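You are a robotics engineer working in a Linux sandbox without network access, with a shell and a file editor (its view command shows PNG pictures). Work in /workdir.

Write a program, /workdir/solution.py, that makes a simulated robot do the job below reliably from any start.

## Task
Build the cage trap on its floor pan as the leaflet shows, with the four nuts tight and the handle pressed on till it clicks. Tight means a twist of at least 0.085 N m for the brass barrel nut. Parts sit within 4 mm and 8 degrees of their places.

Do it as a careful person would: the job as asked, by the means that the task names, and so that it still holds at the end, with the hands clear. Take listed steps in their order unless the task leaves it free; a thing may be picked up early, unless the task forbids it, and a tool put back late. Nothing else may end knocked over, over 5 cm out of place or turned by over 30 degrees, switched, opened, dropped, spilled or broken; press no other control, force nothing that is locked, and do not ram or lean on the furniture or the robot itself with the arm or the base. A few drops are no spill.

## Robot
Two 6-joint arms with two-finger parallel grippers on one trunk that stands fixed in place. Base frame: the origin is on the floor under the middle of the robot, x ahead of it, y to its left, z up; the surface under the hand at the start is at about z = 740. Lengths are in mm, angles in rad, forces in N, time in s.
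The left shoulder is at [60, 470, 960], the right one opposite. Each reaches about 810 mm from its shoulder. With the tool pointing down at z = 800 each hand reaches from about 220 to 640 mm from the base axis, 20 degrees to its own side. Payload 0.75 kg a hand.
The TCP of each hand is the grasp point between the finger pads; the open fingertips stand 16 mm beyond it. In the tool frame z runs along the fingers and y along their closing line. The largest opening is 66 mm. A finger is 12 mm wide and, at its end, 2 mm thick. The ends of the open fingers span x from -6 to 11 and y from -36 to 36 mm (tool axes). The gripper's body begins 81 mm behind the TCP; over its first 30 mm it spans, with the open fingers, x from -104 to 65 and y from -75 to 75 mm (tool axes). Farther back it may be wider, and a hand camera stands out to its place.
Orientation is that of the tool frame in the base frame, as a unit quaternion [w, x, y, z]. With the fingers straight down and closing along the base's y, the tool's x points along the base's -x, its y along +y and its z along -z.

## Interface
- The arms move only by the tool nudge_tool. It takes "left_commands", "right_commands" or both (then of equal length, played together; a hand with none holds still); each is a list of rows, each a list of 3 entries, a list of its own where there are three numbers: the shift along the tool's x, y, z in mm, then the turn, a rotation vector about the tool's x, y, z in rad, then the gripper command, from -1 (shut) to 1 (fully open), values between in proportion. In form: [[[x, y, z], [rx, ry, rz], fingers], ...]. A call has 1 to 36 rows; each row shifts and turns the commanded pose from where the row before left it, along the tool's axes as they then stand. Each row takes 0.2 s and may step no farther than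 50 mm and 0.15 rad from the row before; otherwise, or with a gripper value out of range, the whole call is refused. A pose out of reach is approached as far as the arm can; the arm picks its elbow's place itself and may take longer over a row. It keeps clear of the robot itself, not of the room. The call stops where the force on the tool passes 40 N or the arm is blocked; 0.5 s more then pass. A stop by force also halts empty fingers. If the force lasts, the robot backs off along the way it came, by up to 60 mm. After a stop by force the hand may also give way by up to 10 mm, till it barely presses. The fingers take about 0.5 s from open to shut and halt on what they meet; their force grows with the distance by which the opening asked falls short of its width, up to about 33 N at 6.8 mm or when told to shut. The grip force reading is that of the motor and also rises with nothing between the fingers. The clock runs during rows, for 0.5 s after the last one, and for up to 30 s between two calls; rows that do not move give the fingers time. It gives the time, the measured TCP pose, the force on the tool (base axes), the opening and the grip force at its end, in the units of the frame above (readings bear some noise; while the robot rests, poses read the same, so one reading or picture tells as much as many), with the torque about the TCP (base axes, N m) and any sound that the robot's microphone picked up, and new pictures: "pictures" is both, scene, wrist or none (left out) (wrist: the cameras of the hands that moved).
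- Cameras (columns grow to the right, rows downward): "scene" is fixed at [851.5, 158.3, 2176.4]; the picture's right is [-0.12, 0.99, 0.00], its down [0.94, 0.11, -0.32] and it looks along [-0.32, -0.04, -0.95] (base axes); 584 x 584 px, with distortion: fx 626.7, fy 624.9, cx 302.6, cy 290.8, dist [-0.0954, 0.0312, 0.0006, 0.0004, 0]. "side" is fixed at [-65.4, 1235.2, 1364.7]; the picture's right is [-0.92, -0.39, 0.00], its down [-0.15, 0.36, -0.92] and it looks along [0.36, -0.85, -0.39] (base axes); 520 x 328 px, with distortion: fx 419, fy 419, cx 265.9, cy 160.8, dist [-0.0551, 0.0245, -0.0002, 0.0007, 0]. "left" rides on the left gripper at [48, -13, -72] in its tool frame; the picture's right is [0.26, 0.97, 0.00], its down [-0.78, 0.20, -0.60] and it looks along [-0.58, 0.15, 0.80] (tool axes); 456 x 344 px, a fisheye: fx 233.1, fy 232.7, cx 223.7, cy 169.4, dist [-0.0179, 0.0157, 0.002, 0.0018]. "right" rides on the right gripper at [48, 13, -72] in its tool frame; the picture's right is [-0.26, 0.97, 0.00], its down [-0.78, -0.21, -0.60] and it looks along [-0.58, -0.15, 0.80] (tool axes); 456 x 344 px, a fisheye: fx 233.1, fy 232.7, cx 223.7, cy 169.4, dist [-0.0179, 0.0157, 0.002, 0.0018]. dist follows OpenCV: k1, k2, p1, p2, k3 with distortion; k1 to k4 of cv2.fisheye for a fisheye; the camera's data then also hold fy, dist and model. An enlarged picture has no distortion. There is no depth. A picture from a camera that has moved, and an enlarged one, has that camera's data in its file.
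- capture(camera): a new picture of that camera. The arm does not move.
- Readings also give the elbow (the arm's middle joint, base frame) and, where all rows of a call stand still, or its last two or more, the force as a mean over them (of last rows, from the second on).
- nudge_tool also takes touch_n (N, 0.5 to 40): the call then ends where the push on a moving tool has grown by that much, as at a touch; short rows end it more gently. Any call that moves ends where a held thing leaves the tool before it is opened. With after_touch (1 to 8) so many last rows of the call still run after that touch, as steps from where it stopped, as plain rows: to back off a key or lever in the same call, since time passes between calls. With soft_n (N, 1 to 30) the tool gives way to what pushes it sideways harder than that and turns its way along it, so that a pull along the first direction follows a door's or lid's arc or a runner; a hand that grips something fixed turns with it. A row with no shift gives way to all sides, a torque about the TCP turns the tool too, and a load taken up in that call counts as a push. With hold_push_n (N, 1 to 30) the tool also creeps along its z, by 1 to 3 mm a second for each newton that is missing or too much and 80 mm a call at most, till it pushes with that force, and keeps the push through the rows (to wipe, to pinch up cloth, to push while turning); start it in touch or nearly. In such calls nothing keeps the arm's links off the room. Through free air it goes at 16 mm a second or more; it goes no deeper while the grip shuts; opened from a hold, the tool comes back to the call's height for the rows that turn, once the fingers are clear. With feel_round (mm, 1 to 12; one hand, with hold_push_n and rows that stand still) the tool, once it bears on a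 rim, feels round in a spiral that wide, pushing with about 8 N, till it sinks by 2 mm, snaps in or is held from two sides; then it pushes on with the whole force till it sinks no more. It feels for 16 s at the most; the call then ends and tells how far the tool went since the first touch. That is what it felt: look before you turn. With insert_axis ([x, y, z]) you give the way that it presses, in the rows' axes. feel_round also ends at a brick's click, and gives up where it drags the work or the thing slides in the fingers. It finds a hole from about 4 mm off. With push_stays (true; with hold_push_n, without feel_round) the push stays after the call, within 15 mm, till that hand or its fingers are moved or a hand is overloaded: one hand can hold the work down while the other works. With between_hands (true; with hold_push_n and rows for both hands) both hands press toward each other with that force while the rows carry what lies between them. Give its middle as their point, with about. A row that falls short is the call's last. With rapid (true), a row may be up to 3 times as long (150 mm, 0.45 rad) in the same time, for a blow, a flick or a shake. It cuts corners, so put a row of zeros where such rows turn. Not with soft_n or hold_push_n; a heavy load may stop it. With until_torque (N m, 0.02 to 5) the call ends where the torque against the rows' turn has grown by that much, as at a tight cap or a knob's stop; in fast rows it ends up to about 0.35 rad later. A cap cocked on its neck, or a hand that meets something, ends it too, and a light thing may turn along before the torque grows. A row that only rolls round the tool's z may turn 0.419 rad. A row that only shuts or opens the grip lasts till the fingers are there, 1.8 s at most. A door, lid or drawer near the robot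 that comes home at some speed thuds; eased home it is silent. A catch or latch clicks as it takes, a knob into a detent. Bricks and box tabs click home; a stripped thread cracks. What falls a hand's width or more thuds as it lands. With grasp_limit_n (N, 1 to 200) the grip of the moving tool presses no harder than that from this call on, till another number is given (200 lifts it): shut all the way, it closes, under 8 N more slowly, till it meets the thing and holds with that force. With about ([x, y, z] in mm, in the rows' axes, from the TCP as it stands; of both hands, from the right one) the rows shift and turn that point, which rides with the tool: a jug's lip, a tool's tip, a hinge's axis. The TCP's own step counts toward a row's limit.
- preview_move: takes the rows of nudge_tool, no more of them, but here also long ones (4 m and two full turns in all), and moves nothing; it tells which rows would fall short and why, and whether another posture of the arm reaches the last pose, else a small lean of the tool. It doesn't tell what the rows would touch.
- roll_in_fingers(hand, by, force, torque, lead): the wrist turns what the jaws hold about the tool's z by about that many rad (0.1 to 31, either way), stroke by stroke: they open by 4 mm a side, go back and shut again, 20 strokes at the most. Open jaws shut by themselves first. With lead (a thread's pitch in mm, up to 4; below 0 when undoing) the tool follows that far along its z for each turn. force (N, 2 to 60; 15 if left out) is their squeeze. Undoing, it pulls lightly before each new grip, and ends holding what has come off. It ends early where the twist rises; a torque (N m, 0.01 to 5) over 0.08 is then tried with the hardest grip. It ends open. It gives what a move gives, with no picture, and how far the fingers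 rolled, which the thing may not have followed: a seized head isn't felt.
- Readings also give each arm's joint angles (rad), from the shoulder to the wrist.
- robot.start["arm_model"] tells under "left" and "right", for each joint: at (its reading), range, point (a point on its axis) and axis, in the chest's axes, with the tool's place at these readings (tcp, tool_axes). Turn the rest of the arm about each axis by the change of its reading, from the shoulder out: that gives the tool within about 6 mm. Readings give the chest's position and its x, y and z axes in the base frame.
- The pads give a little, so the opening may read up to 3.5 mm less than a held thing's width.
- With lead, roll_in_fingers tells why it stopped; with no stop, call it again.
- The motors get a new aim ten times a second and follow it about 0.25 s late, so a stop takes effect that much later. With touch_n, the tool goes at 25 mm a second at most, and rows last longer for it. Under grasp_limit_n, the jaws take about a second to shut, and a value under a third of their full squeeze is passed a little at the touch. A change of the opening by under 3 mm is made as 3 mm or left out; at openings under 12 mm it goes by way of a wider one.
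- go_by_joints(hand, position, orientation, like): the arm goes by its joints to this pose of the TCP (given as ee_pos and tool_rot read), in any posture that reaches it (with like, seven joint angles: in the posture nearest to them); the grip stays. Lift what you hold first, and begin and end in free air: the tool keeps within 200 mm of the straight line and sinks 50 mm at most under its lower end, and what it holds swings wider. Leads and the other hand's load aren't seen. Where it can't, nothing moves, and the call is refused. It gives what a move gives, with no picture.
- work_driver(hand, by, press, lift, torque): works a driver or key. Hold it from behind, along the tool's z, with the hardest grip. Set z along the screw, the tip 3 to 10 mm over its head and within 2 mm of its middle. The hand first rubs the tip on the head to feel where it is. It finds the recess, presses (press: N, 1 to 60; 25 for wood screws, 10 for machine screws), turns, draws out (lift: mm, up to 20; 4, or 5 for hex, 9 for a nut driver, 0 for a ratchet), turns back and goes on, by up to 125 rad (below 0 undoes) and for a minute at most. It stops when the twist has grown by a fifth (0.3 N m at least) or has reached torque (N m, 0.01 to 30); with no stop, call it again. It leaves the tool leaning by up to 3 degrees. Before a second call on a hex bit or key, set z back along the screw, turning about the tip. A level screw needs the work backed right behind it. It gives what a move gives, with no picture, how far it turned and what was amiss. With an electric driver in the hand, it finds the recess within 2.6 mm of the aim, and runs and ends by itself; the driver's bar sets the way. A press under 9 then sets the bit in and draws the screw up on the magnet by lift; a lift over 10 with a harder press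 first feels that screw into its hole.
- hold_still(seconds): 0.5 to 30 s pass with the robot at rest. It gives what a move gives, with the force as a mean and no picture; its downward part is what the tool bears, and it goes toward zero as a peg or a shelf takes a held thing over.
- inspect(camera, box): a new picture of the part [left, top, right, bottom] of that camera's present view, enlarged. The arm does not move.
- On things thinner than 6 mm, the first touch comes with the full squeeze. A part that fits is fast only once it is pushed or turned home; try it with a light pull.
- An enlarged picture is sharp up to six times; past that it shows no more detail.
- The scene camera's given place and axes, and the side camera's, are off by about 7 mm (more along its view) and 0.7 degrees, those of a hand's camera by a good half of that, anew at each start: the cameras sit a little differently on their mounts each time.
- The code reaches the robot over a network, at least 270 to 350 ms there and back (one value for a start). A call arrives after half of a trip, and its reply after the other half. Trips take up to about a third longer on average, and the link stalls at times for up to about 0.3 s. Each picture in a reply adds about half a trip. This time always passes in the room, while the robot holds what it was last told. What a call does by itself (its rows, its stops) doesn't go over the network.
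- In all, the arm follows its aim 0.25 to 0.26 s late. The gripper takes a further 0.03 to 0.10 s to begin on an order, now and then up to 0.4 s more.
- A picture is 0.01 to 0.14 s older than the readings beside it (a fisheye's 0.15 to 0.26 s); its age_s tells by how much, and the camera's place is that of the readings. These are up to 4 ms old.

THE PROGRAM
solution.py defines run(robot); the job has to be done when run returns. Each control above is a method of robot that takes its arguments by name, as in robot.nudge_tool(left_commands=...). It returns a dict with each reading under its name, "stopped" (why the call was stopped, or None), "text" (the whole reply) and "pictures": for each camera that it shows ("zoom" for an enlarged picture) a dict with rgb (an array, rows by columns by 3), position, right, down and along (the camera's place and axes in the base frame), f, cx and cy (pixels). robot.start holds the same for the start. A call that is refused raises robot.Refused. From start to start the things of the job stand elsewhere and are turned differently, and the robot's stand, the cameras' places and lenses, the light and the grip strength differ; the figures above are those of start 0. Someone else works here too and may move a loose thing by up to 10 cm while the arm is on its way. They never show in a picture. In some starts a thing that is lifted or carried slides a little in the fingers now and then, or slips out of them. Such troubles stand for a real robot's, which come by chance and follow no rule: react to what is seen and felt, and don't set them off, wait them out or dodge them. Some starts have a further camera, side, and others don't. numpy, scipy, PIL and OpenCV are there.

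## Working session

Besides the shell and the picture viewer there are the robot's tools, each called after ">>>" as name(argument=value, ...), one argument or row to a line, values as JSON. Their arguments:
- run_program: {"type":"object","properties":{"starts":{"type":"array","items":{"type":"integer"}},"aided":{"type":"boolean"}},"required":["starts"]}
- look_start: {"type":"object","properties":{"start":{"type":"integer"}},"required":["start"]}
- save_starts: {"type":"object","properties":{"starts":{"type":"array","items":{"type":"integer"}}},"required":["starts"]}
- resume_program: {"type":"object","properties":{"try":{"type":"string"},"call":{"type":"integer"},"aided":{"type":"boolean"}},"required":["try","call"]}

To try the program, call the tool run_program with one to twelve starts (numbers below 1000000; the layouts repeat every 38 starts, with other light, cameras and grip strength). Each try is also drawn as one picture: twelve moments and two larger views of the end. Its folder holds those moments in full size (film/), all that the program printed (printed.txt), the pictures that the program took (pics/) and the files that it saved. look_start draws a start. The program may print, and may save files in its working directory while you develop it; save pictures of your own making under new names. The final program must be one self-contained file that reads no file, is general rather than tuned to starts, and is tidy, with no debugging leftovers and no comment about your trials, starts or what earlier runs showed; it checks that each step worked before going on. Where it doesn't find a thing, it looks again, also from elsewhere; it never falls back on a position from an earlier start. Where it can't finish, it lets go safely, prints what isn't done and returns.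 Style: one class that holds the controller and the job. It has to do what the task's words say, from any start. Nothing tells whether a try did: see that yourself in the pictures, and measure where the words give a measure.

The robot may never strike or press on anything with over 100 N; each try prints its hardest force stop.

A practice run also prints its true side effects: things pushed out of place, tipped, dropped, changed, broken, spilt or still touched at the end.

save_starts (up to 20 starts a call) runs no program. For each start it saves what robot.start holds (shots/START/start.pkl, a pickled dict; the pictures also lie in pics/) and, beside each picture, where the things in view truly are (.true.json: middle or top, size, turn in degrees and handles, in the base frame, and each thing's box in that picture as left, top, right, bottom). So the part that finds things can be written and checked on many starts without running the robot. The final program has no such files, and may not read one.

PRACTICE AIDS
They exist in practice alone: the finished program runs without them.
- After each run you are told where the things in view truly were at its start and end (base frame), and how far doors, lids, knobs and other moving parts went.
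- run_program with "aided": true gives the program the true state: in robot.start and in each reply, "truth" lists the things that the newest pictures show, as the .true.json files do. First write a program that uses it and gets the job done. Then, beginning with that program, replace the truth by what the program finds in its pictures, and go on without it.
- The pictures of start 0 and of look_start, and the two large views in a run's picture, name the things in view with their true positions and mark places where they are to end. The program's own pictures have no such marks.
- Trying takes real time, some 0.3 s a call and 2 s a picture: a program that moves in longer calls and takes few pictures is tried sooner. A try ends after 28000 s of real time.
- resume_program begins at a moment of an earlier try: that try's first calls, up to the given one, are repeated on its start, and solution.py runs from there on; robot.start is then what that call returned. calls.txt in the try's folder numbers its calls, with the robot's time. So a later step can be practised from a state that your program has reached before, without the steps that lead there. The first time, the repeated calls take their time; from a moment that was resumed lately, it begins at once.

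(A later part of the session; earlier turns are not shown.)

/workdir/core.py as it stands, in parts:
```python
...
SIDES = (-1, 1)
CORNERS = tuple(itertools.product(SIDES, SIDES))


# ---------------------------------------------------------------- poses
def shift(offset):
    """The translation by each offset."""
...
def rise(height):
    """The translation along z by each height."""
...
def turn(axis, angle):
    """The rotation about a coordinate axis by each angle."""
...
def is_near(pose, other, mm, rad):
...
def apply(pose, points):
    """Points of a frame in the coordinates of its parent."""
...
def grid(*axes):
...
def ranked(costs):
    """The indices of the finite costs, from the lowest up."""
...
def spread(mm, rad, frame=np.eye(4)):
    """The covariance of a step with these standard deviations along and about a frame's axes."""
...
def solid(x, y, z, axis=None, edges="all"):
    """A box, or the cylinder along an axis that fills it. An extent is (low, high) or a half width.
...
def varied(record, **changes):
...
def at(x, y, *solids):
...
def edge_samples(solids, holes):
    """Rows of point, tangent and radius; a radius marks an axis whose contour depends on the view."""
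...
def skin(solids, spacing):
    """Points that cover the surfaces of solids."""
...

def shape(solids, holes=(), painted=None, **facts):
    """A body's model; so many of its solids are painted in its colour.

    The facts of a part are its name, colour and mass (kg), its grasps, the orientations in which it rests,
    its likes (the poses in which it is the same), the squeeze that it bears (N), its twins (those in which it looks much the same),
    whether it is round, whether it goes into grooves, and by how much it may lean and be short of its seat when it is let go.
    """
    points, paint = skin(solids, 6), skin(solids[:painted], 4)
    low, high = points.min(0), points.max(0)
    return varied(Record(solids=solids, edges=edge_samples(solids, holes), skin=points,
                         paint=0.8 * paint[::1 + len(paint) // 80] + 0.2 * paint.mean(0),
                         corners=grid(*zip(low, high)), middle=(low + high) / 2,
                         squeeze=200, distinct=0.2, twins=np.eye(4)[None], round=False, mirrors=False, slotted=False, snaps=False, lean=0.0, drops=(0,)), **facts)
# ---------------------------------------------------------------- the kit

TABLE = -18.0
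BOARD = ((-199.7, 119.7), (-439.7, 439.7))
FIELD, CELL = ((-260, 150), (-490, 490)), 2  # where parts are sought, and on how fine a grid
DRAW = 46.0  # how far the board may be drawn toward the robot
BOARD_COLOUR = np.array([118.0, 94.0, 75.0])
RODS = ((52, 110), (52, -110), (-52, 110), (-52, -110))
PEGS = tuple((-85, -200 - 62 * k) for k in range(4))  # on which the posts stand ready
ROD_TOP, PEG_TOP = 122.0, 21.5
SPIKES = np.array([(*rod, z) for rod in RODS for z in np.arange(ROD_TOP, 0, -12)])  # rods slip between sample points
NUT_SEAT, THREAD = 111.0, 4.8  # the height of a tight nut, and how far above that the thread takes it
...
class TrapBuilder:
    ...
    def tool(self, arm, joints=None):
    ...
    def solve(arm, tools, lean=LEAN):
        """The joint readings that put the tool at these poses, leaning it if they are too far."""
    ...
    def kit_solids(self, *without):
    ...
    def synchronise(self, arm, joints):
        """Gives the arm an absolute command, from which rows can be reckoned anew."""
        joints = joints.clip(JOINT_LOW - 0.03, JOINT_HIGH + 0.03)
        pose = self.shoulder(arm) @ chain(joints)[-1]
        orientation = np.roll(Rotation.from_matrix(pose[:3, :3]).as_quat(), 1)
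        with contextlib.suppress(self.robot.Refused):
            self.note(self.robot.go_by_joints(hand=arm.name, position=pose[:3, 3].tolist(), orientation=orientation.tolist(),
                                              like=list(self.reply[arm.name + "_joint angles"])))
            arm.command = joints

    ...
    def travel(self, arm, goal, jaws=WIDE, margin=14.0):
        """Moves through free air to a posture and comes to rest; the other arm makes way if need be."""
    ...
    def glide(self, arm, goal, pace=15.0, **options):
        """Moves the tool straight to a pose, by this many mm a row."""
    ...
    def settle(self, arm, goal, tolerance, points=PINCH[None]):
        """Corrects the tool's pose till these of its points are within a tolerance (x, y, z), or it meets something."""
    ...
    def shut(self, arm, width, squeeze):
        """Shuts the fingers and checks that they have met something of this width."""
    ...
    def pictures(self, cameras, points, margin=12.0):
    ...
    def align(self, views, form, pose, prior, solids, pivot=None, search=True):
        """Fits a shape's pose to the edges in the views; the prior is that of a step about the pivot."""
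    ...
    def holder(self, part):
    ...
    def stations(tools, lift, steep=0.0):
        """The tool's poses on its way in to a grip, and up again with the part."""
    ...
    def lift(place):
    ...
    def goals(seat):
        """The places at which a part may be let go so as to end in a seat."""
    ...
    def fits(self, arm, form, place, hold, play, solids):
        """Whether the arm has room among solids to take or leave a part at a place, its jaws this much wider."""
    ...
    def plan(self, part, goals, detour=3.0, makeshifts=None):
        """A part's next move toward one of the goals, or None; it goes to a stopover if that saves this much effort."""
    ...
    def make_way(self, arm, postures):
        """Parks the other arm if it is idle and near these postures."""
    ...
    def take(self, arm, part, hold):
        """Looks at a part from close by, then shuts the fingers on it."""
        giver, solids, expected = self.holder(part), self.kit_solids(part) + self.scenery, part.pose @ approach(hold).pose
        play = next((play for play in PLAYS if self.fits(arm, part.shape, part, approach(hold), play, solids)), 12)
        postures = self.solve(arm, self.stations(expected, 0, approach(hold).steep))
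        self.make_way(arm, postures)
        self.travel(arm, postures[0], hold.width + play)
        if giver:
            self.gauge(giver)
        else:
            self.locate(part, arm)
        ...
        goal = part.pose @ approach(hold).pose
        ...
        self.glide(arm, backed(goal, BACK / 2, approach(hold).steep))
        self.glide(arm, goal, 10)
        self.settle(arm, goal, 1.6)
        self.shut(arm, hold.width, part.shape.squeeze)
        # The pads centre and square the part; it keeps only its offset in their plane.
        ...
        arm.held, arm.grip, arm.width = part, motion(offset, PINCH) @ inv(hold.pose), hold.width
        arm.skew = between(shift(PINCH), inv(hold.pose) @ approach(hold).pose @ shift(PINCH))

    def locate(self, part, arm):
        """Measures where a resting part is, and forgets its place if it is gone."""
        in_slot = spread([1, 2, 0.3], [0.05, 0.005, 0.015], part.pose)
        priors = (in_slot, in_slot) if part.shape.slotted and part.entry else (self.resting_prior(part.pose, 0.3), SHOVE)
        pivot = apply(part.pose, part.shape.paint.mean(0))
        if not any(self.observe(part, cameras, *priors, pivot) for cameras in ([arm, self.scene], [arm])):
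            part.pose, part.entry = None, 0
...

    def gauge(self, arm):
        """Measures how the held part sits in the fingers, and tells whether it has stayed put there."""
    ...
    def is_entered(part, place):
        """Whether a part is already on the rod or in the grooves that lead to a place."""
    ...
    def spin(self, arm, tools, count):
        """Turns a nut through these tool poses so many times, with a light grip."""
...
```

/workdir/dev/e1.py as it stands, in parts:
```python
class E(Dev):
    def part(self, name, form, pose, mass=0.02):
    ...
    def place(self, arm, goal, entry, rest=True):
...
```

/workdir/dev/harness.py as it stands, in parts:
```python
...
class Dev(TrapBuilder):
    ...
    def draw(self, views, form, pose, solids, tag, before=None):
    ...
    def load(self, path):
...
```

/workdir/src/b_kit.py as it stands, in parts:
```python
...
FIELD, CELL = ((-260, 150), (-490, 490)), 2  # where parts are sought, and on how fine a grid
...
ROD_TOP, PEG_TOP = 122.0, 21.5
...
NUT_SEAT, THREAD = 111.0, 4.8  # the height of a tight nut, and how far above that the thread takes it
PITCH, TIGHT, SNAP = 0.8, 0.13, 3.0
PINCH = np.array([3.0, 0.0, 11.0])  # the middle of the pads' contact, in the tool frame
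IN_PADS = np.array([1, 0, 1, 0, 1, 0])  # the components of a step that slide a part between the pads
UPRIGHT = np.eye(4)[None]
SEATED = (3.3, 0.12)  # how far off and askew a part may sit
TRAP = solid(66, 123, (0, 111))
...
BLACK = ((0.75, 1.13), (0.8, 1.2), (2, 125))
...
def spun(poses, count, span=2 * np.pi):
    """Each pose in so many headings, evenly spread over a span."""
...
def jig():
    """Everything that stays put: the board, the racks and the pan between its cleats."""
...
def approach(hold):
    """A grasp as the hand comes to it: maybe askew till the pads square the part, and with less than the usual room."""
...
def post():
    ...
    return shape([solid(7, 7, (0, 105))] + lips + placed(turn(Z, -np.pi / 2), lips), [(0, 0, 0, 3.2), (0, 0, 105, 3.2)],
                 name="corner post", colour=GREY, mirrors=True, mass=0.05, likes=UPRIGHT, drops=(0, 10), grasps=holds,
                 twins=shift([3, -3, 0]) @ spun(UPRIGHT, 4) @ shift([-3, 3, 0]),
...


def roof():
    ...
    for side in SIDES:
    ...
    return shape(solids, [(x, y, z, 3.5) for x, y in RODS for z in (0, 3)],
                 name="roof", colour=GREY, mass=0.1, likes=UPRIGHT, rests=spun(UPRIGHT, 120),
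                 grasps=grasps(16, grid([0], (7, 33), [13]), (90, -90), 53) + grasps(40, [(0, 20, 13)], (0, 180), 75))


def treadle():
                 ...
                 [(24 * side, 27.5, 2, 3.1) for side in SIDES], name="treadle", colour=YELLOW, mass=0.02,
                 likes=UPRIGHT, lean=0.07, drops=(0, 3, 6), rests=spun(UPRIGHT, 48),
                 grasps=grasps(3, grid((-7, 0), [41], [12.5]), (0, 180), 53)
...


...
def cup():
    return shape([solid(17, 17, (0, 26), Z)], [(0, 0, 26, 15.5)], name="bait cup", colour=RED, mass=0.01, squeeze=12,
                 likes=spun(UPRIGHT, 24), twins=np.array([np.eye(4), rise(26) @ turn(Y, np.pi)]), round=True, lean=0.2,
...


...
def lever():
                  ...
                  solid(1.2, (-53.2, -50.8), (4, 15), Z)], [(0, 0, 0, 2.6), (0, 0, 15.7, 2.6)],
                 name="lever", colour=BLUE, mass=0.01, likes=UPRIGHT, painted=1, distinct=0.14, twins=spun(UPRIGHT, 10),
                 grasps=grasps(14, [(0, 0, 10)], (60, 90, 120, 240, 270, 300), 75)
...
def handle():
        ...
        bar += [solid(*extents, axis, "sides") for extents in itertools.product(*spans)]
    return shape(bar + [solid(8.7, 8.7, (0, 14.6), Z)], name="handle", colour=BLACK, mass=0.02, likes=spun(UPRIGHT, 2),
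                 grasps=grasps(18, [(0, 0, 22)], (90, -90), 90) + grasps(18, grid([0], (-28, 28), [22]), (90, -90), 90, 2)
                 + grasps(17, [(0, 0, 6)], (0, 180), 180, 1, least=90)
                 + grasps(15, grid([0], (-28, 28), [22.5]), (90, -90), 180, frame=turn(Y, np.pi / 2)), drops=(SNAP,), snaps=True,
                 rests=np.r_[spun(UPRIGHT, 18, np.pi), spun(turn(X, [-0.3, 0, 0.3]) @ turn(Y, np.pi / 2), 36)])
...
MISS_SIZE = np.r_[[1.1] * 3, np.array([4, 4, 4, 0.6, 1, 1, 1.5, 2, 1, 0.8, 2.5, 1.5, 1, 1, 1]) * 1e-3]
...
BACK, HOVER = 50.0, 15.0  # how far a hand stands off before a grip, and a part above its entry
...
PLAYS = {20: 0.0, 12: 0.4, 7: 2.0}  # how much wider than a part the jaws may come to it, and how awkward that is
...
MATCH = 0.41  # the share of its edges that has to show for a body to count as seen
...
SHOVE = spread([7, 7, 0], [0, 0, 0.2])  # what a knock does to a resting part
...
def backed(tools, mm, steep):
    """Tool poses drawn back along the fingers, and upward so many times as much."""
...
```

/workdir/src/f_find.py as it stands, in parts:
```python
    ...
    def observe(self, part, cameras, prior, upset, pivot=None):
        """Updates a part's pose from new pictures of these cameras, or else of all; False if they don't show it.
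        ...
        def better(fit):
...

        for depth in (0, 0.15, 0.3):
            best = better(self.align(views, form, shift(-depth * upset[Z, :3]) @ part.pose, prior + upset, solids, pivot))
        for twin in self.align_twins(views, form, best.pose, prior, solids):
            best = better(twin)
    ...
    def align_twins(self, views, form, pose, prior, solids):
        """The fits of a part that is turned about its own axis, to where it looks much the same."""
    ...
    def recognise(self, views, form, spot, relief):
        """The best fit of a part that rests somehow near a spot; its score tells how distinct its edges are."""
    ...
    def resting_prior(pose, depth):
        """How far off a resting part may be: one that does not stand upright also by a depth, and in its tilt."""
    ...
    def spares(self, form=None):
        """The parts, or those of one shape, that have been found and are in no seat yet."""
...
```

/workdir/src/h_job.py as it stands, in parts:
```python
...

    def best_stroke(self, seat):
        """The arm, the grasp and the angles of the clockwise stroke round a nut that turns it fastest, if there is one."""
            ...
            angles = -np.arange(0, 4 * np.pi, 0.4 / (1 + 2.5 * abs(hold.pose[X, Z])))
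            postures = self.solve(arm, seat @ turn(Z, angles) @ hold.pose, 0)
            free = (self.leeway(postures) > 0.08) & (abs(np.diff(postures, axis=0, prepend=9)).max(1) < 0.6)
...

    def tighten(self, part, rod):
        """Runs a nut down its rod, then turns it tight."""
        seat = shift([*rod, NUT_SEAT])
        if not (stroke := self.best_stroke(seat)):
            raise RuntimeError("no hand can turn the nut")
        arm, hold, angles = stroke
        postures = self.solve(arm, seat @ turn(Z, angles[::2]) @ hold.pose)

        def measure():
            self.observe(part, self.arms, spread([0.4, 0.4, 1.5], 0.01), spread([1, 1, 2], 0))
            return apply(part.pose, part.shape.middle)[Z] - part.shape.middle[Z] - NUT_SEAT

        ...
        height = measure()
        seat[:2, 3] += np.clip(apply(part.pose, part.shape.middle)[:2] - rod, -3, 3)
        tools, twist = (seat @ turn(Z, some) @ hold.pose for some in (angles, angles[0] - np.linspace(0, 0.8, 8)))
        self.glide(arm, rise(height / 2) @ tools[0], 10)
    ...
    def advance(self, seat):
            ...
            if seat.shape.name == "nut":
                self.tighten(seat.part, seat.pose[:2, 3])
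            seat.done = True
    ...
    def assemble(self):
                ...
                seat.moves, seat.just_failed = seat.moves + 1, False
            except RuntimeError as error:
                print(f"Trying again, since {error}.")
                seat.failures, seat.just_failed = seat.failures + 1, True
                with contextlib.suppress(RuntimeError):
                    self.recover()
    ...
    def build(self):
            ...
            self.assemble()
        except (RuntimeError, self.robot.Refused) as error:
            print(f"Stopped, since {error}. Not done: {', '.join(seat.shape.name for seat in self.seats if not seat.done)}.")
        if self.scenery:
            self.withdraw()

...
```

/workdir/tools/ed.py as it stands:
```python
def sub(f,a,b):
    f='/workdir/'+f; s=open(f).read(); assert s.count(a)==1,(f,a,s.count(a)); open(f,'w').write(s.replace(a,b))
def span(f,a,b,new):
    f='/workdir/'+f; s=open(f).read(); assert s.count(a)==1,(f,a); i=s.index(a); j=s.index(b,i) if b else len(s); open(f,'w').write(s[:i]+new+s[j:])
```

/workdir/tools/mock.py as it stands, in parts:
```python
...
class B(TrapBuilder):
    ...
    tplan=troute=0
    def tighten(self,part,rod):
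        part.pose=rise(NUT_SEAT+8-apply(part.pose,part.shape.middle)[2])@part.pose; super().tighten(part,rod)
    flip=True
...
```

```bash
cd /workdir; cp /tmp/loose_*.pkl v/; git status >/dev/null 2>&1 || echo nogit; mkdir -p bak; cp -r src bak/src_1320; awk 'length>120{print FILENAME":"FNR": "length}' src/*.py | wc -l; awk 'length>120{print FILENAME":"FNR":"$0}' src/*.py | sed 's/^src\///'; which ruff black pyflakes pycodestyle; cat tools/build.py
```

```text
nogit
50
a_head.py:209:    its likes (the poses in which it is the same), the squeeze that it bears (N), its twins (those in which it looks much the same),
a_head.py:210:    whether it is round, whether it goes into grooves, and by how much it may lean and be short of its seat when it is let go.
a_head.py:217:                         squeeze=200, distinct=0.2, twins=np.eye(4)[None], round=False, mirrors=False, slotted=False, snaps=False, lean=0.0, drops=(0,)), **facts)
b_kit.py:39:    return tuple(((points[..., k].clip(low, high - CELL) - low) / CELL).round().astype(int) for k, (low, high) in enumerate(FIELD))
b_kit.py:70:        solids += at(*rod, solid(2.5, 2.5, (3, ROD_TOP - 1), Z, "sides")) + at(*peg, solid(2, 2, (0, PEG_TOP), Z, "none"))
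b_kit.py:79:    return [Record(width=width, cost=cost, room=0, steep=0, approach=None, pose=shift(point) @ frame @ turn(Z, np.radians(heading))
b_kit.py:150:                 grasps=grasps(14, [(0, 0, 10)], range(0, 360, 30), 53) + grasps(14, [(0, 0, 8)], (0, 180), 180, 0.3, depth=-2.5),
b_kit.py:160:                 + grasps(3, [(0, -52, 10)], range(0, 360, 20), 60, 4) + grasps(3, [(0, -52, 11)], (0, 180), 135, 4, least=67),
b_kit.py:172:                 grasps=grasps(18, [(0, 0, 22)], (90, -90), 90) + grasps(18, grid([0], (-28, 28), [22]), (90, -90), 90, 2)
b_kit.py:174:                 + grasps(15, grid([0], (-28, 28), [22.5]), (90, -90), 180, frame=turn(Y, np.pi / 2)), drops=(SNAP,), snaps=True,
b_kit.py:266:    """Tool poses in the shoulder's frame, turned about one of their points by up to this angle till they are in reach."""
b_kit.py:331:        solid((180, 500), 380, (60, 150)), solid((205, 500), 380, (150, 320)), solid((20, 320), (-760, -470), (TABLE, 35))]
c_motion.py:10:            self.parts += [varied(home or site(0, 0, 0), shape=form, pose=home and home.pose, home=home, haunts=[]) for home in homes]
c_motion.py:11:            self.seats += [varied(seat, shape=form, part=None, done=False, moves=0, failures=0, just_failed=False) for seat in seats]
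c_motion.py:111:        travel = np.repeat([[0, -0.5, 0], [0, 0.5, 0], [0, 0, 0]], [len(self.finger), len(self.finger), len(arm.palm)], 0)
c_motion.py:115:        """The room that the arm has in each posture, with or without what it holds. A lack counts least at the fingertips."""
c_motion.py:133:        away = norm(self.tool(arm, postures)[:, None, :3, 3] - self.tool(arm, np.array([arm.joints, goal]))[:, :3, 3], axis=2)
c_motion.py:164:            via = self.solve(arm, shift(offset) @ self.tool(arm, branch[-1])) + self.random.normal(0, 0.015 * (scale % 20), 6)
c_motion.py:181:            self.note(self.robot.go_by_joints(hand=arm.name, position=pose[:3, 3].tolist(), orientation=orientation.tolist(),
c_motion.py:223:        arm.miss_doubt = np.outer(memory[-1], memory[-1]) * arm.miss_doubt + np.diag((1 - memory[-1] ** 2) * MISS_SIZE ** 2)
e_calib.py:37:        if moved.match > max(stayed.match + 0.04 * least, MATCH) and not is_near(moved.pose, np.eye(4), least, least / 250):
f_find.py:18:            best = better(self.align(views, form, shift(-depth * upset[Z, :3]) @ part.pose, prior + upset, solids, pivot))
f_find.py:46:        seen = [self.colours(view, points).any(1) & ~hidden(solids + view.arms, points, view.pose[:3, 3]) for view in views]
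f_find.py:59:        """How far the views agree on a part's colour at the points of a grid, above all where no known body explains it."""
f_find.py:75:        """The places where a part is likeliest to be by its colour, however it rests, even jutting out over the board."""
f_find.py:97:        """The motions that shift a body by each offset and let it sink onto the relief: level, and tipped if it may tip."""
f_find.py:143:        return max([best, *self.align_twins(views, form, best.pose, self.resting_prior(best.pose, 1), solids)], key=merit)
f_find.py:159:                close = self.pictures(self.cameras, spot[None], 12 + np.ptp(form.corners, axis=0).max()) if missing else []
f_find.py:161:                if fit and fit.match > 0.9 * MATCH and fit.score > form.distinct and apply(fit.pose, form.middle)[X] < FIELD[X][1]:
f_find.py:165:        """Searches from ever new standpoints for the parts whose places are not known, longest for those of one shape."""
g_plan.py:60:        flying = shift(middle + draw((230, -130, 20), (390, 130, 110), (count, 3))) @ headings @ tilts @ shift(-form.middle)
g_plan.py:64:            kinds.append((standing @ rise(2 - (side * form.corners[:, X]).min()) @ turn(Y, -side * np.pi / 2), False, 2, 20))
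g_plan.py:70:        """Grasps for a part that lies cramped or far away: some of one width, shifted and skewed bit by bit till they fit."""
g_plan.py:84:            for station, some in itertools.product(stations, map(list, itertools.batched(np.flatnonzero(lack < 20), 200))):
g_plan.py:103:            hold, change = varied(holds[pick], room=room, cost=holds[pick].cost + 3 * step @ step - 2 * room), step[:6] * limits
g_plan.py:136:            luck = self.random.exponential(1.5, (2, len(holds), 1)) + 8 * abs(tools[..., Z, Y]) + tools[..., Z, Z].clip(-0.6)
g_plan.py:150:        direct = next((Record(part=part, arm=self.arms[a], hold=holds[g], place=goals[k], cost=starts[a, g, p] + ends[a, g, k])
g_plan.py:170:        costs[[place.aloft for place in places]] += np.where((gaps > 1) & (sides[0][:, None] != sides[1]), 4 / (1 + gaps), np.inf)
g_plan.py:177:        passes = ((places[v], firsts[g], seconds[h]) for v, g, h in ranked(costs + self.random.exponential(1, costs.shape))[:20000]
h_job.py:12:        giver, solids, expected = self.holder(part), self.kit_solids(part) + self.scenery, part.pose @ approach(hold).pose
h_job.py:24:                and self.fits(arm, part.shape, part, varied(approach(hold), room=approach(hold).room - 2), play, solids)):
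h_job.py:38:        priors = (in_slot, in_slot) if part.shape.slotted and part.entry else (self.resting_prior(part.pose, 0.3), SHOVE)
h_job.py:118:        """Puts the held part into a place, lets go and checks that it is there; one that has slid needs a new plan first."""
h_job.py:183:            self.glide(arm, rise(5 if self.is_entered(part, move.place) else self.lift(part)) @ self.tool(arm), touching=True)
h_job.py:198:        """The arm, the grasp and the angles of the clockwise stroke round a nut that turns it fastest, if there is one."""
h_job.py:251:        self.watch(self.other(arm), apply(rise(12) @ part.pose, part.shape.corners), np.zeros(3), elevations=(0.1, 0.45),
h_job.py:264:            self.spin(arm, rise(0.5 * max(height - way, 0) - 0.4) @ tools, int(np.ceil(2 * np.pi * way / PITCH / np.ptp(angles))))
h_job.py:289:            if self.arms[a] is arm and arm.side * goal[Y, 3] > 230 and self.fits(arm, self.jig.shape, place, holds[g], 14, solids):
h_job.py:299:        strays = [part for part in self.spares() if self.holder(part) or apply(part.pose, part.shape.skin)[:, Z].min() < -5]
h_job.py:425:            print(f"Stopped, since {error}. Not done: {', '.join(seat.shape.name for seat in self.seats if not seat.done)}.")
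import glob,sys,os
os.chdir('/workdir')
src=''.join(open(f).read() for f in sorted(glob.glob('src/[a-z]_*.py')))
open('core.py','w').write(src)
if len(sys.argv)>1:
    if sys.argv[1]=='final': open('solution.py','w').write(src)
    else: open('solution.py','w').write(src+'\n\n'+open('dev/harness.py').read()+'\n\n'+open(f'dev/{sys.argv[2]}.py').read())which: no ruff in (/usr/local/sbin:/usr/local/bin:/usr/sbin:/usr/bin:/sbin:/bin)
which: no black in (/usr/local/sbin:/usr/local/bin:/usr/sbin:/usr/bin:/sbin:/bin)
which: no pyflakes in (/usr/local/sbin:/usr/local/bin:/usr/sbin:/usr/bin:/sbin:/bin)
which: no pycodestyle in (/usr/local/sbin:/usr/local/bin:/usr/sbin:/usr/bin:/sbin:/bin)
```

```bash
cd /workdir; cat > /tmp/e.py <<'E'
import sys; sys.path.insert(0,'tools')
from ed import *
A,B,C,D,E_,F,G,H=['src/'+n for n in 'a_head.py b_kit.py c_motion.py d_vision.py e_calib.py f_find.py g_plan.py h_job.py'.split()]
span(A,'def shape(solids',None,'''def shape(solids, holes=(), painted=None, **facts):
    """A body's model; so many of its solids are painted in its colour.

    A part's facts also hold its name, colour and mass (kg), its grasps and the orientations in which it rests.
    """
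    points, paint = skin(solids, 6), skin(solids[:painted], 4)
    low, high = points.min(0), points.max(0)
    model = Record(solids=solids, edges=edge_samples(solids, holes), skin=points,
                   paint=0.8 * paint[::1 + len(paint) // 80] + 0.2 * paint.mean(0),
                   corners=grid(*zip(low, high)), middle=(low + high) / 2,
                   likes=UPRIGHT,  # the poses in which it is the same
                   twins=UPRIGHT,  # and those in which it looks much the same
                   round=False,  # whether its heading does not show
                   mirrors=False,  # whether its sides mirror what is around it
                   distinct=0.2,  # how clearly its edges have to show when it is sought
                   squeeze=200,  # the grip that it bears
                   slotted=False,  # whether it goes into grooves
                   snaps=False,  # whether it is pressed on
                   lean=0.0,  # by how much it may lean when it is let go
                   drops=(0,))  # and how far above its seat that may be
    return varied(model, **facts)


''')
sub(A,'''CORNERS = tuple(itertools.product(SIDES, SIDES))
''','''CORNERS = tuple(itertools.product(SIDES, SIDES))
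UPRIGHT = np.eye(4)[None]
''')
sub(B,'UPRIGHT = np.eye(4)[None]\n','')
s=open(B).read(); s=s.replace('mass=0.05, likes=UPRIGHT, ','mass=0.05, ').replace('mass=0.1, likes=UPRIGHT, ','mass=0.1, ').replace('likes=UPRIGHT, lean','lean').replace('mass=0.01, likes=UPRIGHT, ','mass=0.01, '); open(B,'w').write(s.rstrip('\n')+'\n\n\n')
sub(B,'''    return tuple(((points[..., k].clip(low, high - CELL) - low) / CELL).round().astype(int) for k, (low, high) in enumerate(FIELD))''',
'''    return tuple(((points[..., k].clip(low, high - CELL) - low) / CELL).round().astype(int)
                 for k, (low, high) in enumerate(FIELD))''')
sub(B,'''Z, "sides")) + at(*peg, solid(2, 2, (0, PEG_TOP), Z, "none"))''','''Z, "sides"))
        solids += at(*peg, solid(2, 2, (0, PEG_TOP), Z, "none"))''')
sub(B,'''    return [Record(width=width, cost=cost, room=0, steep=0, approach=None, pose=shift(point) @ frame @ turn(Z, np.radians(heading))
                   @ turn(Y, np.radians(180 - tilt)) @ rise(depth) @ shift(-PINCH))
            for point in points for heading in headings for tilt in tilts]
''','''    poses = [shift(point) @ frame @ turn(Z, np.radians(heading)) @ turn(Y, np.radians(180 - tilt))
             for point in points for heading in headings for tilt in tilts]
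    return [Record(pose=pose @ rise(depth) @ shift(-PINCH), width=width, cost=cost, room=0, steep=0, approach=None)
            for pose in poses]
''')
sub(B,'''range(0, 360, 30), 53) + grasps(14, [(0, 0, 8)]''','''range(0, 360, 30), 53)
                 + grasps(14, [(0, 0, 8)]''')
sub(B,'''range(0, 360, 20), 60, 4) + grasps(3''','''range(0, 360, 20), 60, 4)
                 + grasps(3''')
sub(B,'''name="handle", colour=BLACK, mass=0.02, likes=spun(UPRIGHT, 2),
                 grasps=grasps(18, [(0, 0, 22)], (90, -90), 90) + grasps(18''','''name="handle", colour=BLACK, mass=0.02,
                 likes=spun(UPRIGHT, 2), drops=(SNAP,), snaps=True,
                 grasps=grasps(18, [(0, 0, 22)], (90, -90), 90)
                 + grasps(18''')
sub(B,'''frame=turn(Y, np.pi / 2)), drops=(SNAP,), snaps=True,''','''frame=turn(Y, np.pi / 2)),''')
sub(B,'''turned about one of their points by up to this angle till they are in reach.''','''turned about a point of theirs by up to this angle into reach.''')
sub(B,'''(150, 320)), solid((20, 320)''','''(150, 320)),
        solid((20, 320)''')
sub(C,'''home=home, haunts=[]) for home in homes]''','''home=home, haunts=[])
                           for home in homes]''')
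sub(C,'''just_failed=False) for seat in seats]''','''just_failed=False)
                           for seat in seats]''')
sub(C,'''        travel = np.repeat([[0, -0.5, 0], [0, 0.5, 0], [0, 0, 0]], [len(self.finger), len(self.finger), len(arm.palm)], 0)
''','''        travel = np.repeat(grid([0], (-0.5, 0.5, 0), [0]), [len(self.finger), len(self.finger), len(arm.palm)], 0)
''')
sub(C,'''"""The room that the arm has in each posture, with or without what it holds. A lack counts least at the fingertips."""''',
'''"""The room that the arm has in each posture, with or without its load. A lack counts least at the tips."""''')
sub(C,'''        away = norm(self.tool(arm, postures)[:, None, :3, 3] - self.tool(arm, np.array([arm.joints, goal]))[:, :3, 3], axis=2)
''','''        ends = self.tool(arm, np.array([arm.joints, goal]))[:, :3, 3]
        away = norm(self.tool(arm, postures)[:, None, :3, 3] - ends, axis=2)
''')
sub(C,'''self.tool(arm, branch[-1])) + self.random.normal(0, 0.015 * (scale % 20), 6)''','''self.tool(arm, branch[-1]))
            via += self.random.normal(0, 0.015 * (scale % 20), 6)''')
sub(C,'''        orientation = np.roll(Rotation.from_matrix(pose[:3, :3]).as_quat(), 1)
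''','''        position, orientation = pose[:3, 3].tolist(), np.roll(Rotation.from_matrix(pose[:3, :3]).as_quat(), 1).tolist()
''')
sub(C,'''position=pose[:3, 3].tolist(), orientation=orientation.tolist(),''','''position=position, orientation=orientation,''')
sub(C,'''        arm.miss_doubt = np.outer(memory[-1], memory[-1]) * arm.miss_doubt + np.diag((1 - memory[-1] ** 2) * MISS_SIZE ** 2)
''','''        arm.miss_doubt *= np.outer(memory[-1], memory[-1])
        arm.miss_doubt += np.diag((1 - memory[-1] ** 2) * MISS_SIZE ** 2)
''')
sub(E_,'''        if moved.match > max(stayed.match + 0.04 * least, MATCH) and not is_near(moved.pose, np.eye(4), least, least / 250):
''','''        is_better = moved.match > max(stayed.match + 0.04 * least, MATCH)
        if is_better and not is_near(moved.pose, np.eye(4), least, least / 250):
''')
sub(F,'''        for depth in (0, 0.15, 0.3):
            best = better(self.align(views, form, shift(-depth * upset[Z, :3]) @ part.pose, prior + upset, solids, pivot))
''','''        for guess in shift(np.outer((0, -0.15, -0.3), upset[Z, :3])) @ part.pose:
            best = better(self.align(views, form, guess, prior + upset, solids, pivot))
''')
sub(F,'''view.pose[:3, 3]) for view in views]
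        coloured''','''view.pose[:3, 3])
                for view in views]
        coloured''')
sub(F,'''How far the views agree on a part's colour at the points of a grid, above all where no known body explains it.''','''How far the views agree on a part's colour at a grid's points, above all where no known body has it.''')
sub(F,'''The places where a part is likeliest to be by its colour, however it rests, even jutting out over the board.''','''Where a part is likeliest to be by its colour, however it rests, even jutting out over the board.''')
sub(F,'''The motions that shift a body by each offset and let it sink onto the relief: level, and tipped if it may tip.''','''The motions that shift a body by each offset and let it sink onto the relief, level or tipped.''')
sub(F,'''        return max([best, *self.align_twins(views, form, best.pose, self.resting_prior(best.pose, 1), solids)], key=merit)
''','''        twins = self.align_twins(views, form, best.pose, self.resting_prior(best.pose, 1), solids)
        return max([best, *twins], key=merit)
''')
sub(F,'''                close = self.pictures(self.cameras, spot[None], 12 + np.ptp(form.corners, axis=0).max()) if missing else []
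                fit = close and self.recognise(close, form, spot, relief)
                if fit and fit.match > 0.9 * MATCH and fit.score > form.distinct and apply(fit.pose, form.middle)[X] < FIELD[X][1]:
''','''                close = missing and self.pictures(self.cameras, spot[None], 12 + np.ptp(form.corners, axis=0).max())
                fit = close and self.recognise(close, form, spot, relief)
                if (fit and fit.match > 0.9 * MATCH and fit.score > form.distinct
                        and apply(fit.pose, form.middle)[X] < FIELD[X][1]):
''')
sub(F,'''Searches from ever new standpoints for the parts whose places are not known, longest for those of one shape.''','''Searches from ever new standpoints for the parts that are missing, longest for those of one shape.''')
sub(G,'''        flying = shift(middle + draw((230, -130, 20), (390, 130, 110), (count, 3))) @ headings @ tilts @ shift(-form.middle)
''','''        points = middle + draw((230, -130, 20), (390, 130, 110), (count, 3))
        flying = shift(points) @ headings @ tilts @ shift(-form.middle)
''')
sub(G,'''            kinds.append((standing @ rise(2 - (side * form.corners[:, X]).min()) @ turn(Y, -side * np.pi / 2), False, 2, 20))
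''','''            lying = standing @ rise(2 - (side * form.corners[:, X]).min()) @ turn(Y, -side * np.pi / 2)
            kinds.append((lying, False, 2, 20))
''')
sub(G,'''Grasps for a part that lies cramped or far away: some of one width, shifted and skewed bit by bit till they fit.''','''Grasps for a part that lies cramped or far away: some of one width, shifted and skewed till they fit.''')
sub(G,'''            for station, some in itertools.product(stations, map(list, itertools.batched(np.flatnonzero(lack < 20), 200))):
''','''            batches = map(list, itertools.batched(np.flatnonzero(lack < 20), 200))
            for station, some in itertools.product(stations, batches):
''')
sub(G,'''            hold, change = varied(holds[pick], room=room, cost=holds[pick].cost + 3 * step @ step - 2 * room), step[:6] * limits
''','''            hold = varied(holds[pick], room=room, cost=holds[pick].cost + 3 * step @ step - 2 * room)
            change = step[:6] * limits
''')
sub(G,'''            luck = self.random.exponential(1.5, (2, len(holds), 1)) + 8 * abs(tools[..., Z, Y]) + tools[..., Z, Z].clip(-0.6)
''','''            luck = self.random.exponential(1.5, (2, len(holds), 1))
            luck += 8 * abs(tools[..., Z, Y]) + tools[..., Z, Z].clip(-0.6)
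''')
sub(G,'''place=goals[k], cost=starts[a, g, p] + ends[a, g, k])''','''place=goals[k],
                              cost=starts[a, g, p] + ends[a, g, k])''')
sub(G,'''        costs[[place.aloft for place in places]] += np.where((gaps > 1) & (sides[0][:, None] != sides[1]), 4 / (1 + gaps), np.inf)
''','''        apart = (gaps > 1) & (sides[0][:, None] != sides[1])
        costs[[place.aloft for place in places]] += np.where(apart, 4 / (1 + gaps), np.inf)
        costs += self.random.exponential(1, costs.shape)
''')
sub(G,'''ranked(costs + self.random.exponential(1, costs.shape))[:20000]''','''ranked(costs)[:20000]''')
span(H,'''        giver, solids, expected = self.holder''','''        self.glide(arm, goal, 10)
        self.settle(arm, goal, 1.6)
        self.shut(arm, hold.width''','''        giver, solids, coming = self.holder(part), self.kit_solids(part) + self.scenery, approach(hold)
        play = next((play for play in PLAYS if self.fits(arm, part.shape, part, coming, play, solids)), 12)
        expected = part.pose @ coming.pose
        postures = self.solve(arm, self.stations(expected, 0, coming.steep))
        self.make_way(arm, postures)
        self.travel(arm, postures[0], hold.width + play)
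        if giver:
            self.gauge(giver)
        else:
            self.locate(part, arm)
            part.haunts = [Record(pose=part.pose, entry=part.entry, drop=0, seat=None)]
        goal = part.pose @ coming.pose
        if not (is_near(expected, goal, 3, 0.05) or is_near(expected, goal, 10, 0.15)
                and self.fits(arm, part.shape, part, varied(coming, room=coming.room - 2), play, solids)):
            raise RuntimeError(f"the {part.shape.name} has shifted")
        self.glide(arm, backed(goal, BACK / 2, coming.steep))
''')
sub(H,'inv(hold.pose) @ approach(hold).pose @','inv(hold.pose) @ coming.pose @')
sub(H,'''        in_slot = spread([1, 2, 0.3], [0.05, 0.005, 0.015], part.pose)
        priors = (in_slot, in_slot) if part.shape.slotted and part.entry else (self.resting_prior(part.pose, 0.3), SHOVE)
        pivot = apply(part.pose, part.shape.paint.mean(0))
        if not any(self.observe(part, cameras, *priors, pivot) for''','''        prior, upset, pivot = self.resting_prior(part.pose, 0.3), SHOVE, apply(part.pose, part.shape.paint.mean(0))
        if part.shape.slotted and part.entry:
            prior = upset = spread([1, 2, 0.3], [0.05, 0.005, 0.015], part.pose)
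        if not any(self.observe(part, cameras, prior, upset, pivot) for''')
sub(H,'''Puts the held part into a place, lets go and checks that it is there; one that has slid needs a new plan first.''','''Puts the held part into a place, lets go and checks that it is there; if it has slid, it needs a new plan.''')
sub(H,'''            self.glide(arm, rise(5 if self.is_entered(part, move.place) else self.lift(part)) @ self.tool(arm), touching=True)
''','''            lift = 5 if self.is_entered(part, move.place) else self.lift(part)
            self.glide(arm, rise(lift) @ self.tool(arm), touching=True)
''')
sub(H,'''The arm, the grasp and the angles of the clockwise stroke round a nut that turns it fastest, if there is one.''','''The arm, grasp and angles of the clockwise stroke round a nut that turns it fastest, if there is one.''')
sub(H,'''np.zeros(3), elevations=(0.1, 0.45),
                   keep_off=postures)''','''np.zeros(3),
                   elevations=(0.1, 0.45), keep_off=postures)''')
sub(H,'''            self.spin(arm, rise(0.5 * max(height - way, 0) - 0.4) @ tools, int(np.ceil(2 * np.pi * way / PITCH / np.ptp(angles))))
''','''            count = int(np.ceil(2 * np.pi * way / PITCH / np.ptp(angles)))
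            self.spin(arm, rise(0.5 * max(height - way, 0) - 0.4) @ tools, count)
''')
sub(H,'''            if self.arms[a] is arm and arm.side * goal[Y, 3] > 230 and self.fits(arm, self.jig.shape, place, holds[g], 14, solids):
''','''            is_own = self.arms[a] is arm and arm.side * goal[Y, 3] > 230
            if is_own and self.fits(arm, self.jig.shape, place, holds[g], 14, solids):
''')
sub(H,'''self.spares() if self.holder(part) or apply''','''self.spares()
                  if self.holder(part) or apply''')
sub(H,'''            print(f"Stopped, since {error}. Not done: {', '.join(seat.shape.name for seat in self.seats if not seat.done)}.")
''','''            undone = ", ".join(seat.shape.name for seat in self.seats if not seat.done)
            print(f"Stopped, since {error}. Not done: {undone}.")
''')
E
python3 /tmp/e.py; python3 tools/build.py; awk 'length>120{print FILENAME":"FNR":"$0}' core.py; grep -n -B4 -A2 "^class Trap\|- the kit$\|- pictures$" core.py | cut -c1-80; cd tools; export OMP_NUM_THREADS=1; (timeout -s INT 400 python3 mock.py 2 26 12 > /tmp/n1.txt 2>&1 &  timeout -s INT 400 python3 mock.py 20 5 18 > /tmp/n2.txt 2>&1; wait); cat /tmp/n1.txt /tmp/n2.txt | cut -c1-150
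```

```text
225-                   drops=(0,))  # and how far above its seat that may be
226-    return varied(model, **facts)
227-
228-
229:# ---------------------------------------------------------------- the kit
230-
231-TABLE = -18.0
--
565-        solid((180, 500), 380, (60, 150)), solid((205, 500), 380, (150, 320)
566-        solid((20, 320), (-760, -470), (TABLE, 35))]
567-
568-
569:class TrapBuilder:
570-    """The controller and the job. A step that fails raises RuntimeError and
571-
--
887-        goals = backed(self.tool(arm), BACK, [0, 1, 4])
888-        room = self.clearance(arm, self.solve(arm, goals), self.obstacles(ar
889-        self.glide(arm, goals[room.clip(max=-2).argmax()], rest=True)
890-
891:    # ------------------------------------------------------------ pictures
892-
893-    def camera_pose(self, camera, joints=None):
2 (100, -150) OK sim 949 calls 420 pics 154 cpu 15 plan 8 route 2  |trea R |cup R |guar Lair R |post Rdown L,  R,  R,  R |pane Lair R16,  Lair R |pane
26 (100, 0) OK sim 1037 calls 452 pics 174 cpu 32 plan 20 route 4  |trea L3 |cup Ldown~0.06/0.0 L |guar L |post Rdown L,  Rdown R,  Rdown L,  R |pane 
12 (150, 0) OK sim 1107 calls 495 pics 178 cpu 28 plan 15 route 3  |trea L3 DRAW45 |cup L |guar L |post Rdown L,  Rdown R,  Rdown L,  R |pane L25,  L 
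20 (50, -50) OK sim 940 calls 408 pics 152 cpu 18 plan 12 route 3  |trea L3 |cup L |guar L |post Rdown L,  R,  R,  R |pane L16,  L |pane L |roof R |nu
5 (100, -100) OK sim 1020 calls 441 pics 166 cpu 27 plan 15 route 3  |trea L3 |cup Rdown~0.51/-0.6 R |guar L |post Rdown L,  R,  R,  R |pane Lair R25,
18 (100, 0) OK sim 1074 calls 465 pics 184 cpu 41 plan 26 route 4  |trea L3 |cup L |guar L |post Rdown~0.04/0.0[nut] Ldown~0.55/-5.9[lever] Rdown L,  
```

```bash
cd /workdir; grep -c "observe measure nut True" runs/02[0-6]*/log.txt | tr '\n' ' '; echo; grep "observe measure nut False" runs/02[0-6]*/log.txt | cut -c1-200; for r in runs/02[346]_start*; do echo $r $(tail -1 $r/log.txt | cut -c1-30); grep "RECOVER R" $r/log.txt | cut -c1-130 | head -8; done
```

```text
runs/020_start0/log.txt:18 runs/020_start10/log.txt:0 runs/020_start13/log.txt:0 runs/020_start7/log.txt:17 runs/021_start14/log.txt:0 runs/021_start16/log.txt:0 runs/021_start19/log.txt:0 runs/021_start2/log.txt:0 runs/021_start39/log.txt:0 runs/021_start4/log.txt:0 runs/021_start48/log.txt:0 runs/021_start5/log.txt:0 runs/022_start14/log.txt:0 runs/022_start16/log.txt:0 runs/022_start52/log.txt:0 runs/022_start54/log.txt:0 runs/023_start12/log.txt:20 runs/023_start13/log.txt:18 runs/023_start14/log.txt:18 runs/023_start19/log.txt:17 runs/024_start20/log.txt:0 runs/024_start21/log.txt:20 runs/024_start22/log.txt:18 runs/024_start23/log.txt:0 runs/025_start20/log.txt:0 runs/025_start23/log.txt:0 runs/025_start24/log.txt:0 runs/025_start25/log.txt:0 runs/025_start26/log.txt:0 runs/025_start27/log.txt:0 runs/025_start28/log.txt:0 runs/025_start29/log.txt:0 runs/025_start30/log.txt:0 runs/025_start31/log.txt:0 runs/025_start32/log.txt:0 runs/025_start33/log.txt:0 runs/026_start20/log.txt:17 runs/026_start23/log.txt:16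 runs/026_start24/log.txt:17 runs/026_start26/log.txt:20 
runs/023_start12 [1091 t2369 w4229] END
[174 t304 w519] RECOVER RuntimeError: the bait cup does not sit as it should
[270 t499 w781] RECOVER RuntimeError: the lever has shifted
[568 t1041 w1748] RECOVER RuntimeError: the roof has missed its way in
runs/023_start13 [985 t2263 w3887] END
[109 t216 w300] RECOVER RuntimeError: the right hand shut to 0.0 mm instead of 34 mm
[116 t241 w340] RECOVER RuntimeError: the bait cup is not where it was
runs/023_start14 [877 t1829 w3129] END
[115 t202 w310] RECOVER RuntimeError: the bait cup is not where it was
[180 t318 w465] RECOVER RuntimeError: the lever has shifted
[581 t1222 w2185] RECOVER RuntimeError: the right arm was stopped: stopped in row 6 (right hand): the held thing left the tool; th
[601 t1290 w2307] RECOVER RuntimeError: the right arm was stopped: stopped in row 7 (right hand): the held thing left the tool; th
runs/023_start19 [815 t1687 w2958] END
runs/024_start20 [445 t1126 w2819] END
[265 t420 w822] RECOVER RuntimeError: the right arm was stopped: stopped in row 4 (right hand): the held thing left the tool; the 
[299 t499 w973] RECOVER RuntimeError: the right arm was stopped: stopped in row 4 (right hand): the held thing left the tool; the 
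[377 t727 w1528] RECOVER RuntimeError: the corner post has shifted
[388 t764 w1591] RECOVER RuntimeError: the right hand shut to 0.0 mm instead of 20 mm
[394 t801 w1689] RECOVER RuntimeError: the corner post has shifted
[398 t806 w1797] RECOVER RuntimeError: there is no way to bring the corner post to its place
[401 t839 w1927] RECOVER RuntimeError: there is no way to bring the corner post to its place
[404 t872 w2055] RECOVER RuntimeError: there is no way to bring the corner post to its place
runs/024_start21 [894 t1933 w3808] END
[162 t310 w555] RECOVER RuntimeError: the lever has shifted
[564 t1216 w2590] RECOVER RuntimeError: the right arm was stopped: stopped in row 30 (right hand): the held thing left the tool; t
runs/024_start22 [823 t1613 w3138] END
[765 t1529 w3018] RECOVER RuntimeError: the shutter has shifted
runs/024_start23 [501 t1217 w2235] END
[178 t326 w593] RECOVER RuntimeError: the right arm was stopped: stopped in row 4 (right hand): the held thing left the tool; the 
[207 t399 w726] RECOVER RuntimeError: the corner post has shifted
[261 t504 w942] RECOVER RuntimeError: the corner post has shifted
[266 t531 w991] RECOVER RuntimeError: the corner post has shifted
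[274 t557 w1047] RECOVER RuntimeError: the corner post is not where it was
[304 t631 w1193] RECOVER RuntimeError: the corner post is not where it was
[334 t703 w1341] RECOVER RuntimeError: the corner post is not where it was
[361 t792 w1508] RECOVER RuntimeError: the corner post has shifted
runs/026_start20 [1104 t2328 w3812] END
[188 t332 w573] RECOVER RuntimeError: the left arm was stopped: stopped in row 5 (left hand): the held thing left the tool; the co
[324 t553 w997] RECOVER RuntimeError: the right arm was stopped: stopped in row 6 (right hand): the held thing left the tool; the 
[915 t2006 w3403] RECOVER RuntimeError: the right arm was stopped: stopped in row 7 (right hand): the held thing left the tool; th
[928 t2030 w3437] RECOVER RuntimeError: the right arm was stopped: stopped in row 6 (right hand): the held thing left the tool; th
[941 t2054 w3473] RECOVER RuntimeError: the right arm was stopped: stopped in row 5 (right hand): the held thing left the tool; th
[955 t2078 w3506] RECOVER RuntimeError: the right arm was stopped: stopped in row 8 (right hand): the held thing left the tool; th
[970 t2105 w3542] RECOVER RuntimeError: the right arm was stopped: stopped in row 6 (right hand): the held thing left the tool; th
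[984 t2136 w3588] RECOVER RuntimeError: the right arm was stopped: stopped in row 34 (right hand): the held thing left the tool; t
runs/026_start23 [958 t1924 w3403] END
[230 t425 w738] RECOVER RuntimeError: the right hand is held up
[666 t1384 w2643] RECOVER RuntimeError: the left arm was stopped: stopped in row 32 (left hand): the held thing left the tool; the
[814 t1682 w3082] RECOVER RuntimeError: the lever has shifted
[821 t1689 w3094] RECOVER RuntimeError: the lever is not where it was
[896 t1833 w3292] RECOVER RuntimeError: the shutter has shifted
runs/026_start24 [968 t1978 w3534] END
[125 t234 w405] RECOVER RuntimeError: the right arm has no free way
[230 t428 w739] RECOVER RuntimeError: the right arm was stopped: stopped in row 4 (right hand): the held thing left the tool; the 
[506 t1025 w1994] RECOVER RuntimeError: the right arm was stopped: stopped in row 5 (right hand): the held thing left the tool; th
[760 t1634 w3024] RECOVER RuntimeError: the handle has shifted
[864 t1814 w3300] RECOVER RuntimeError: the lever sticks 3 mm above its place
runs/026_start26 [1026 t2180 w3794] END
[843 t1865 w3368] RECOVER RuntimeError: the handle is not where it was
[895 t1964 w3510] RECOVER RuntimeError: the lever has shifted
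[901 t1972 w3519] RECOVER RuntimeError: the lever has shifted
[906 t1980 w3530] RECOVER RuntimeError: the lever has shifted
[920 t2008 w3566] RECOVER RuntimeError: the lever has shifted
```

```bash
cd /workdir; cat > /tmp/e.py <<'E'
import sys; sys.path.insert(0,'tools')
from ed import *
H='src/h_job.py'
sub(H,'''    def tighten(self, part, rod):
        """Runs a nut down its rod, then turns it tight."""
        seat = shift([*rod, NUT_SEAT])
        if not (stroke := self.best_stroke(seat)):
            raise RuntimeError("no hand can turn the nut")
        arm, hold, angles = stroke
        postures = self.solve(arm, seat @ turn(Z, angles[::2]) @ hold.pose)

        def measure():
            self.observe(part, self.arms, spread([0.4, 0.4, 1.5], 0.01), spread([1, 1, 2], 0))
''','''    def tighten(self, seat):
        """Runs a seat's nut down its rod, then turns it tight."""
        part, foot = seat.part, rise(-THREAD) @ seat.pose
        if not (stroke := self.best_stroke(foot)):
            raise RuntimeError("no hand can turn the nut")
        arm, hold, angles = stroke
        postures = self.solve(arm, foot @ turn(Z, angles[::2]) @ hold.pose)

        def measure():
            if not self.observe(part, self.arms, spread([0.4, 0.4, 1.5], 0.01), spread([1, 1, 2], 0)):
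                seat.part = part.pose = None
                raise RuntimeError("the nut is not to be seen on its rod")
''')
sub(H,'''        seat[:2, 3] += np.clip(apply(part.pose, part.shape.middle)[:2] - rod, -3, 3)
        tools, twist = (seat @ turn''','''        foot[:2, 3] += np.clip(apply(part.pose, part.shape.middle)[:2] - foot[:2, 3], -3, 3)
        tools, twist = (foot @ turn''')
sub(H,'self.tighten(seat.part, seat.pose[:2, 3])','self.tighten(seat)')
sub(H,'''    def best_stroke(self, seat):''','''    def best_stroke(self, foot):''')
sub(H,'self.solve(arm, seat @ turn(Z, angles) @ hold.pose, 0)','self.solve(arm, foot @ turn(Z, angles) @ hold.pose, 0)')
sub(H,'''            except RuntimeError as error:
                print(f"Trying again, since {error}.")
                seat.failures, seat.just_failed = seat.failures + 1, True
                with contextlib.suppress(RuntimeError):''','''            except (RuntimeError, self.robot.Refused) as error:
                print(f"Trying again, since {error}.")
                seat.failures, seat.just_failed = seat.failures + 1, True
                with contextlib.suppress(RuntimeError, self.robot.Refused):''')
sub('tools/mock.py','''    def tighten(self,part,rod):
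        part.pose=rise(NUT_SEAT+8-apply(part.pose,part.shape.middle)[2])@part.pose; super().tighten(part,rod)''','''    def tighten(self,seat):
        part=seat.part; part.pose=rise(NUT_SEAT+8-apply(part.pose,part.shape.middle)[2])@part.pose; super().tighten(seat)''')
E
python3 /tmp/e.py; python3 tools/build.py dev job; cd tools; OMP_NUM_THREADS=1 timeout -s INT 400 python3 mock.py 20 | cut -c1-100
```

```text
20 (50, -50) OK sim 940 calls 408 pics 152 cpu 19 plan 12 route 3  |trea L3 |cup L |guar L |post Rdo
```

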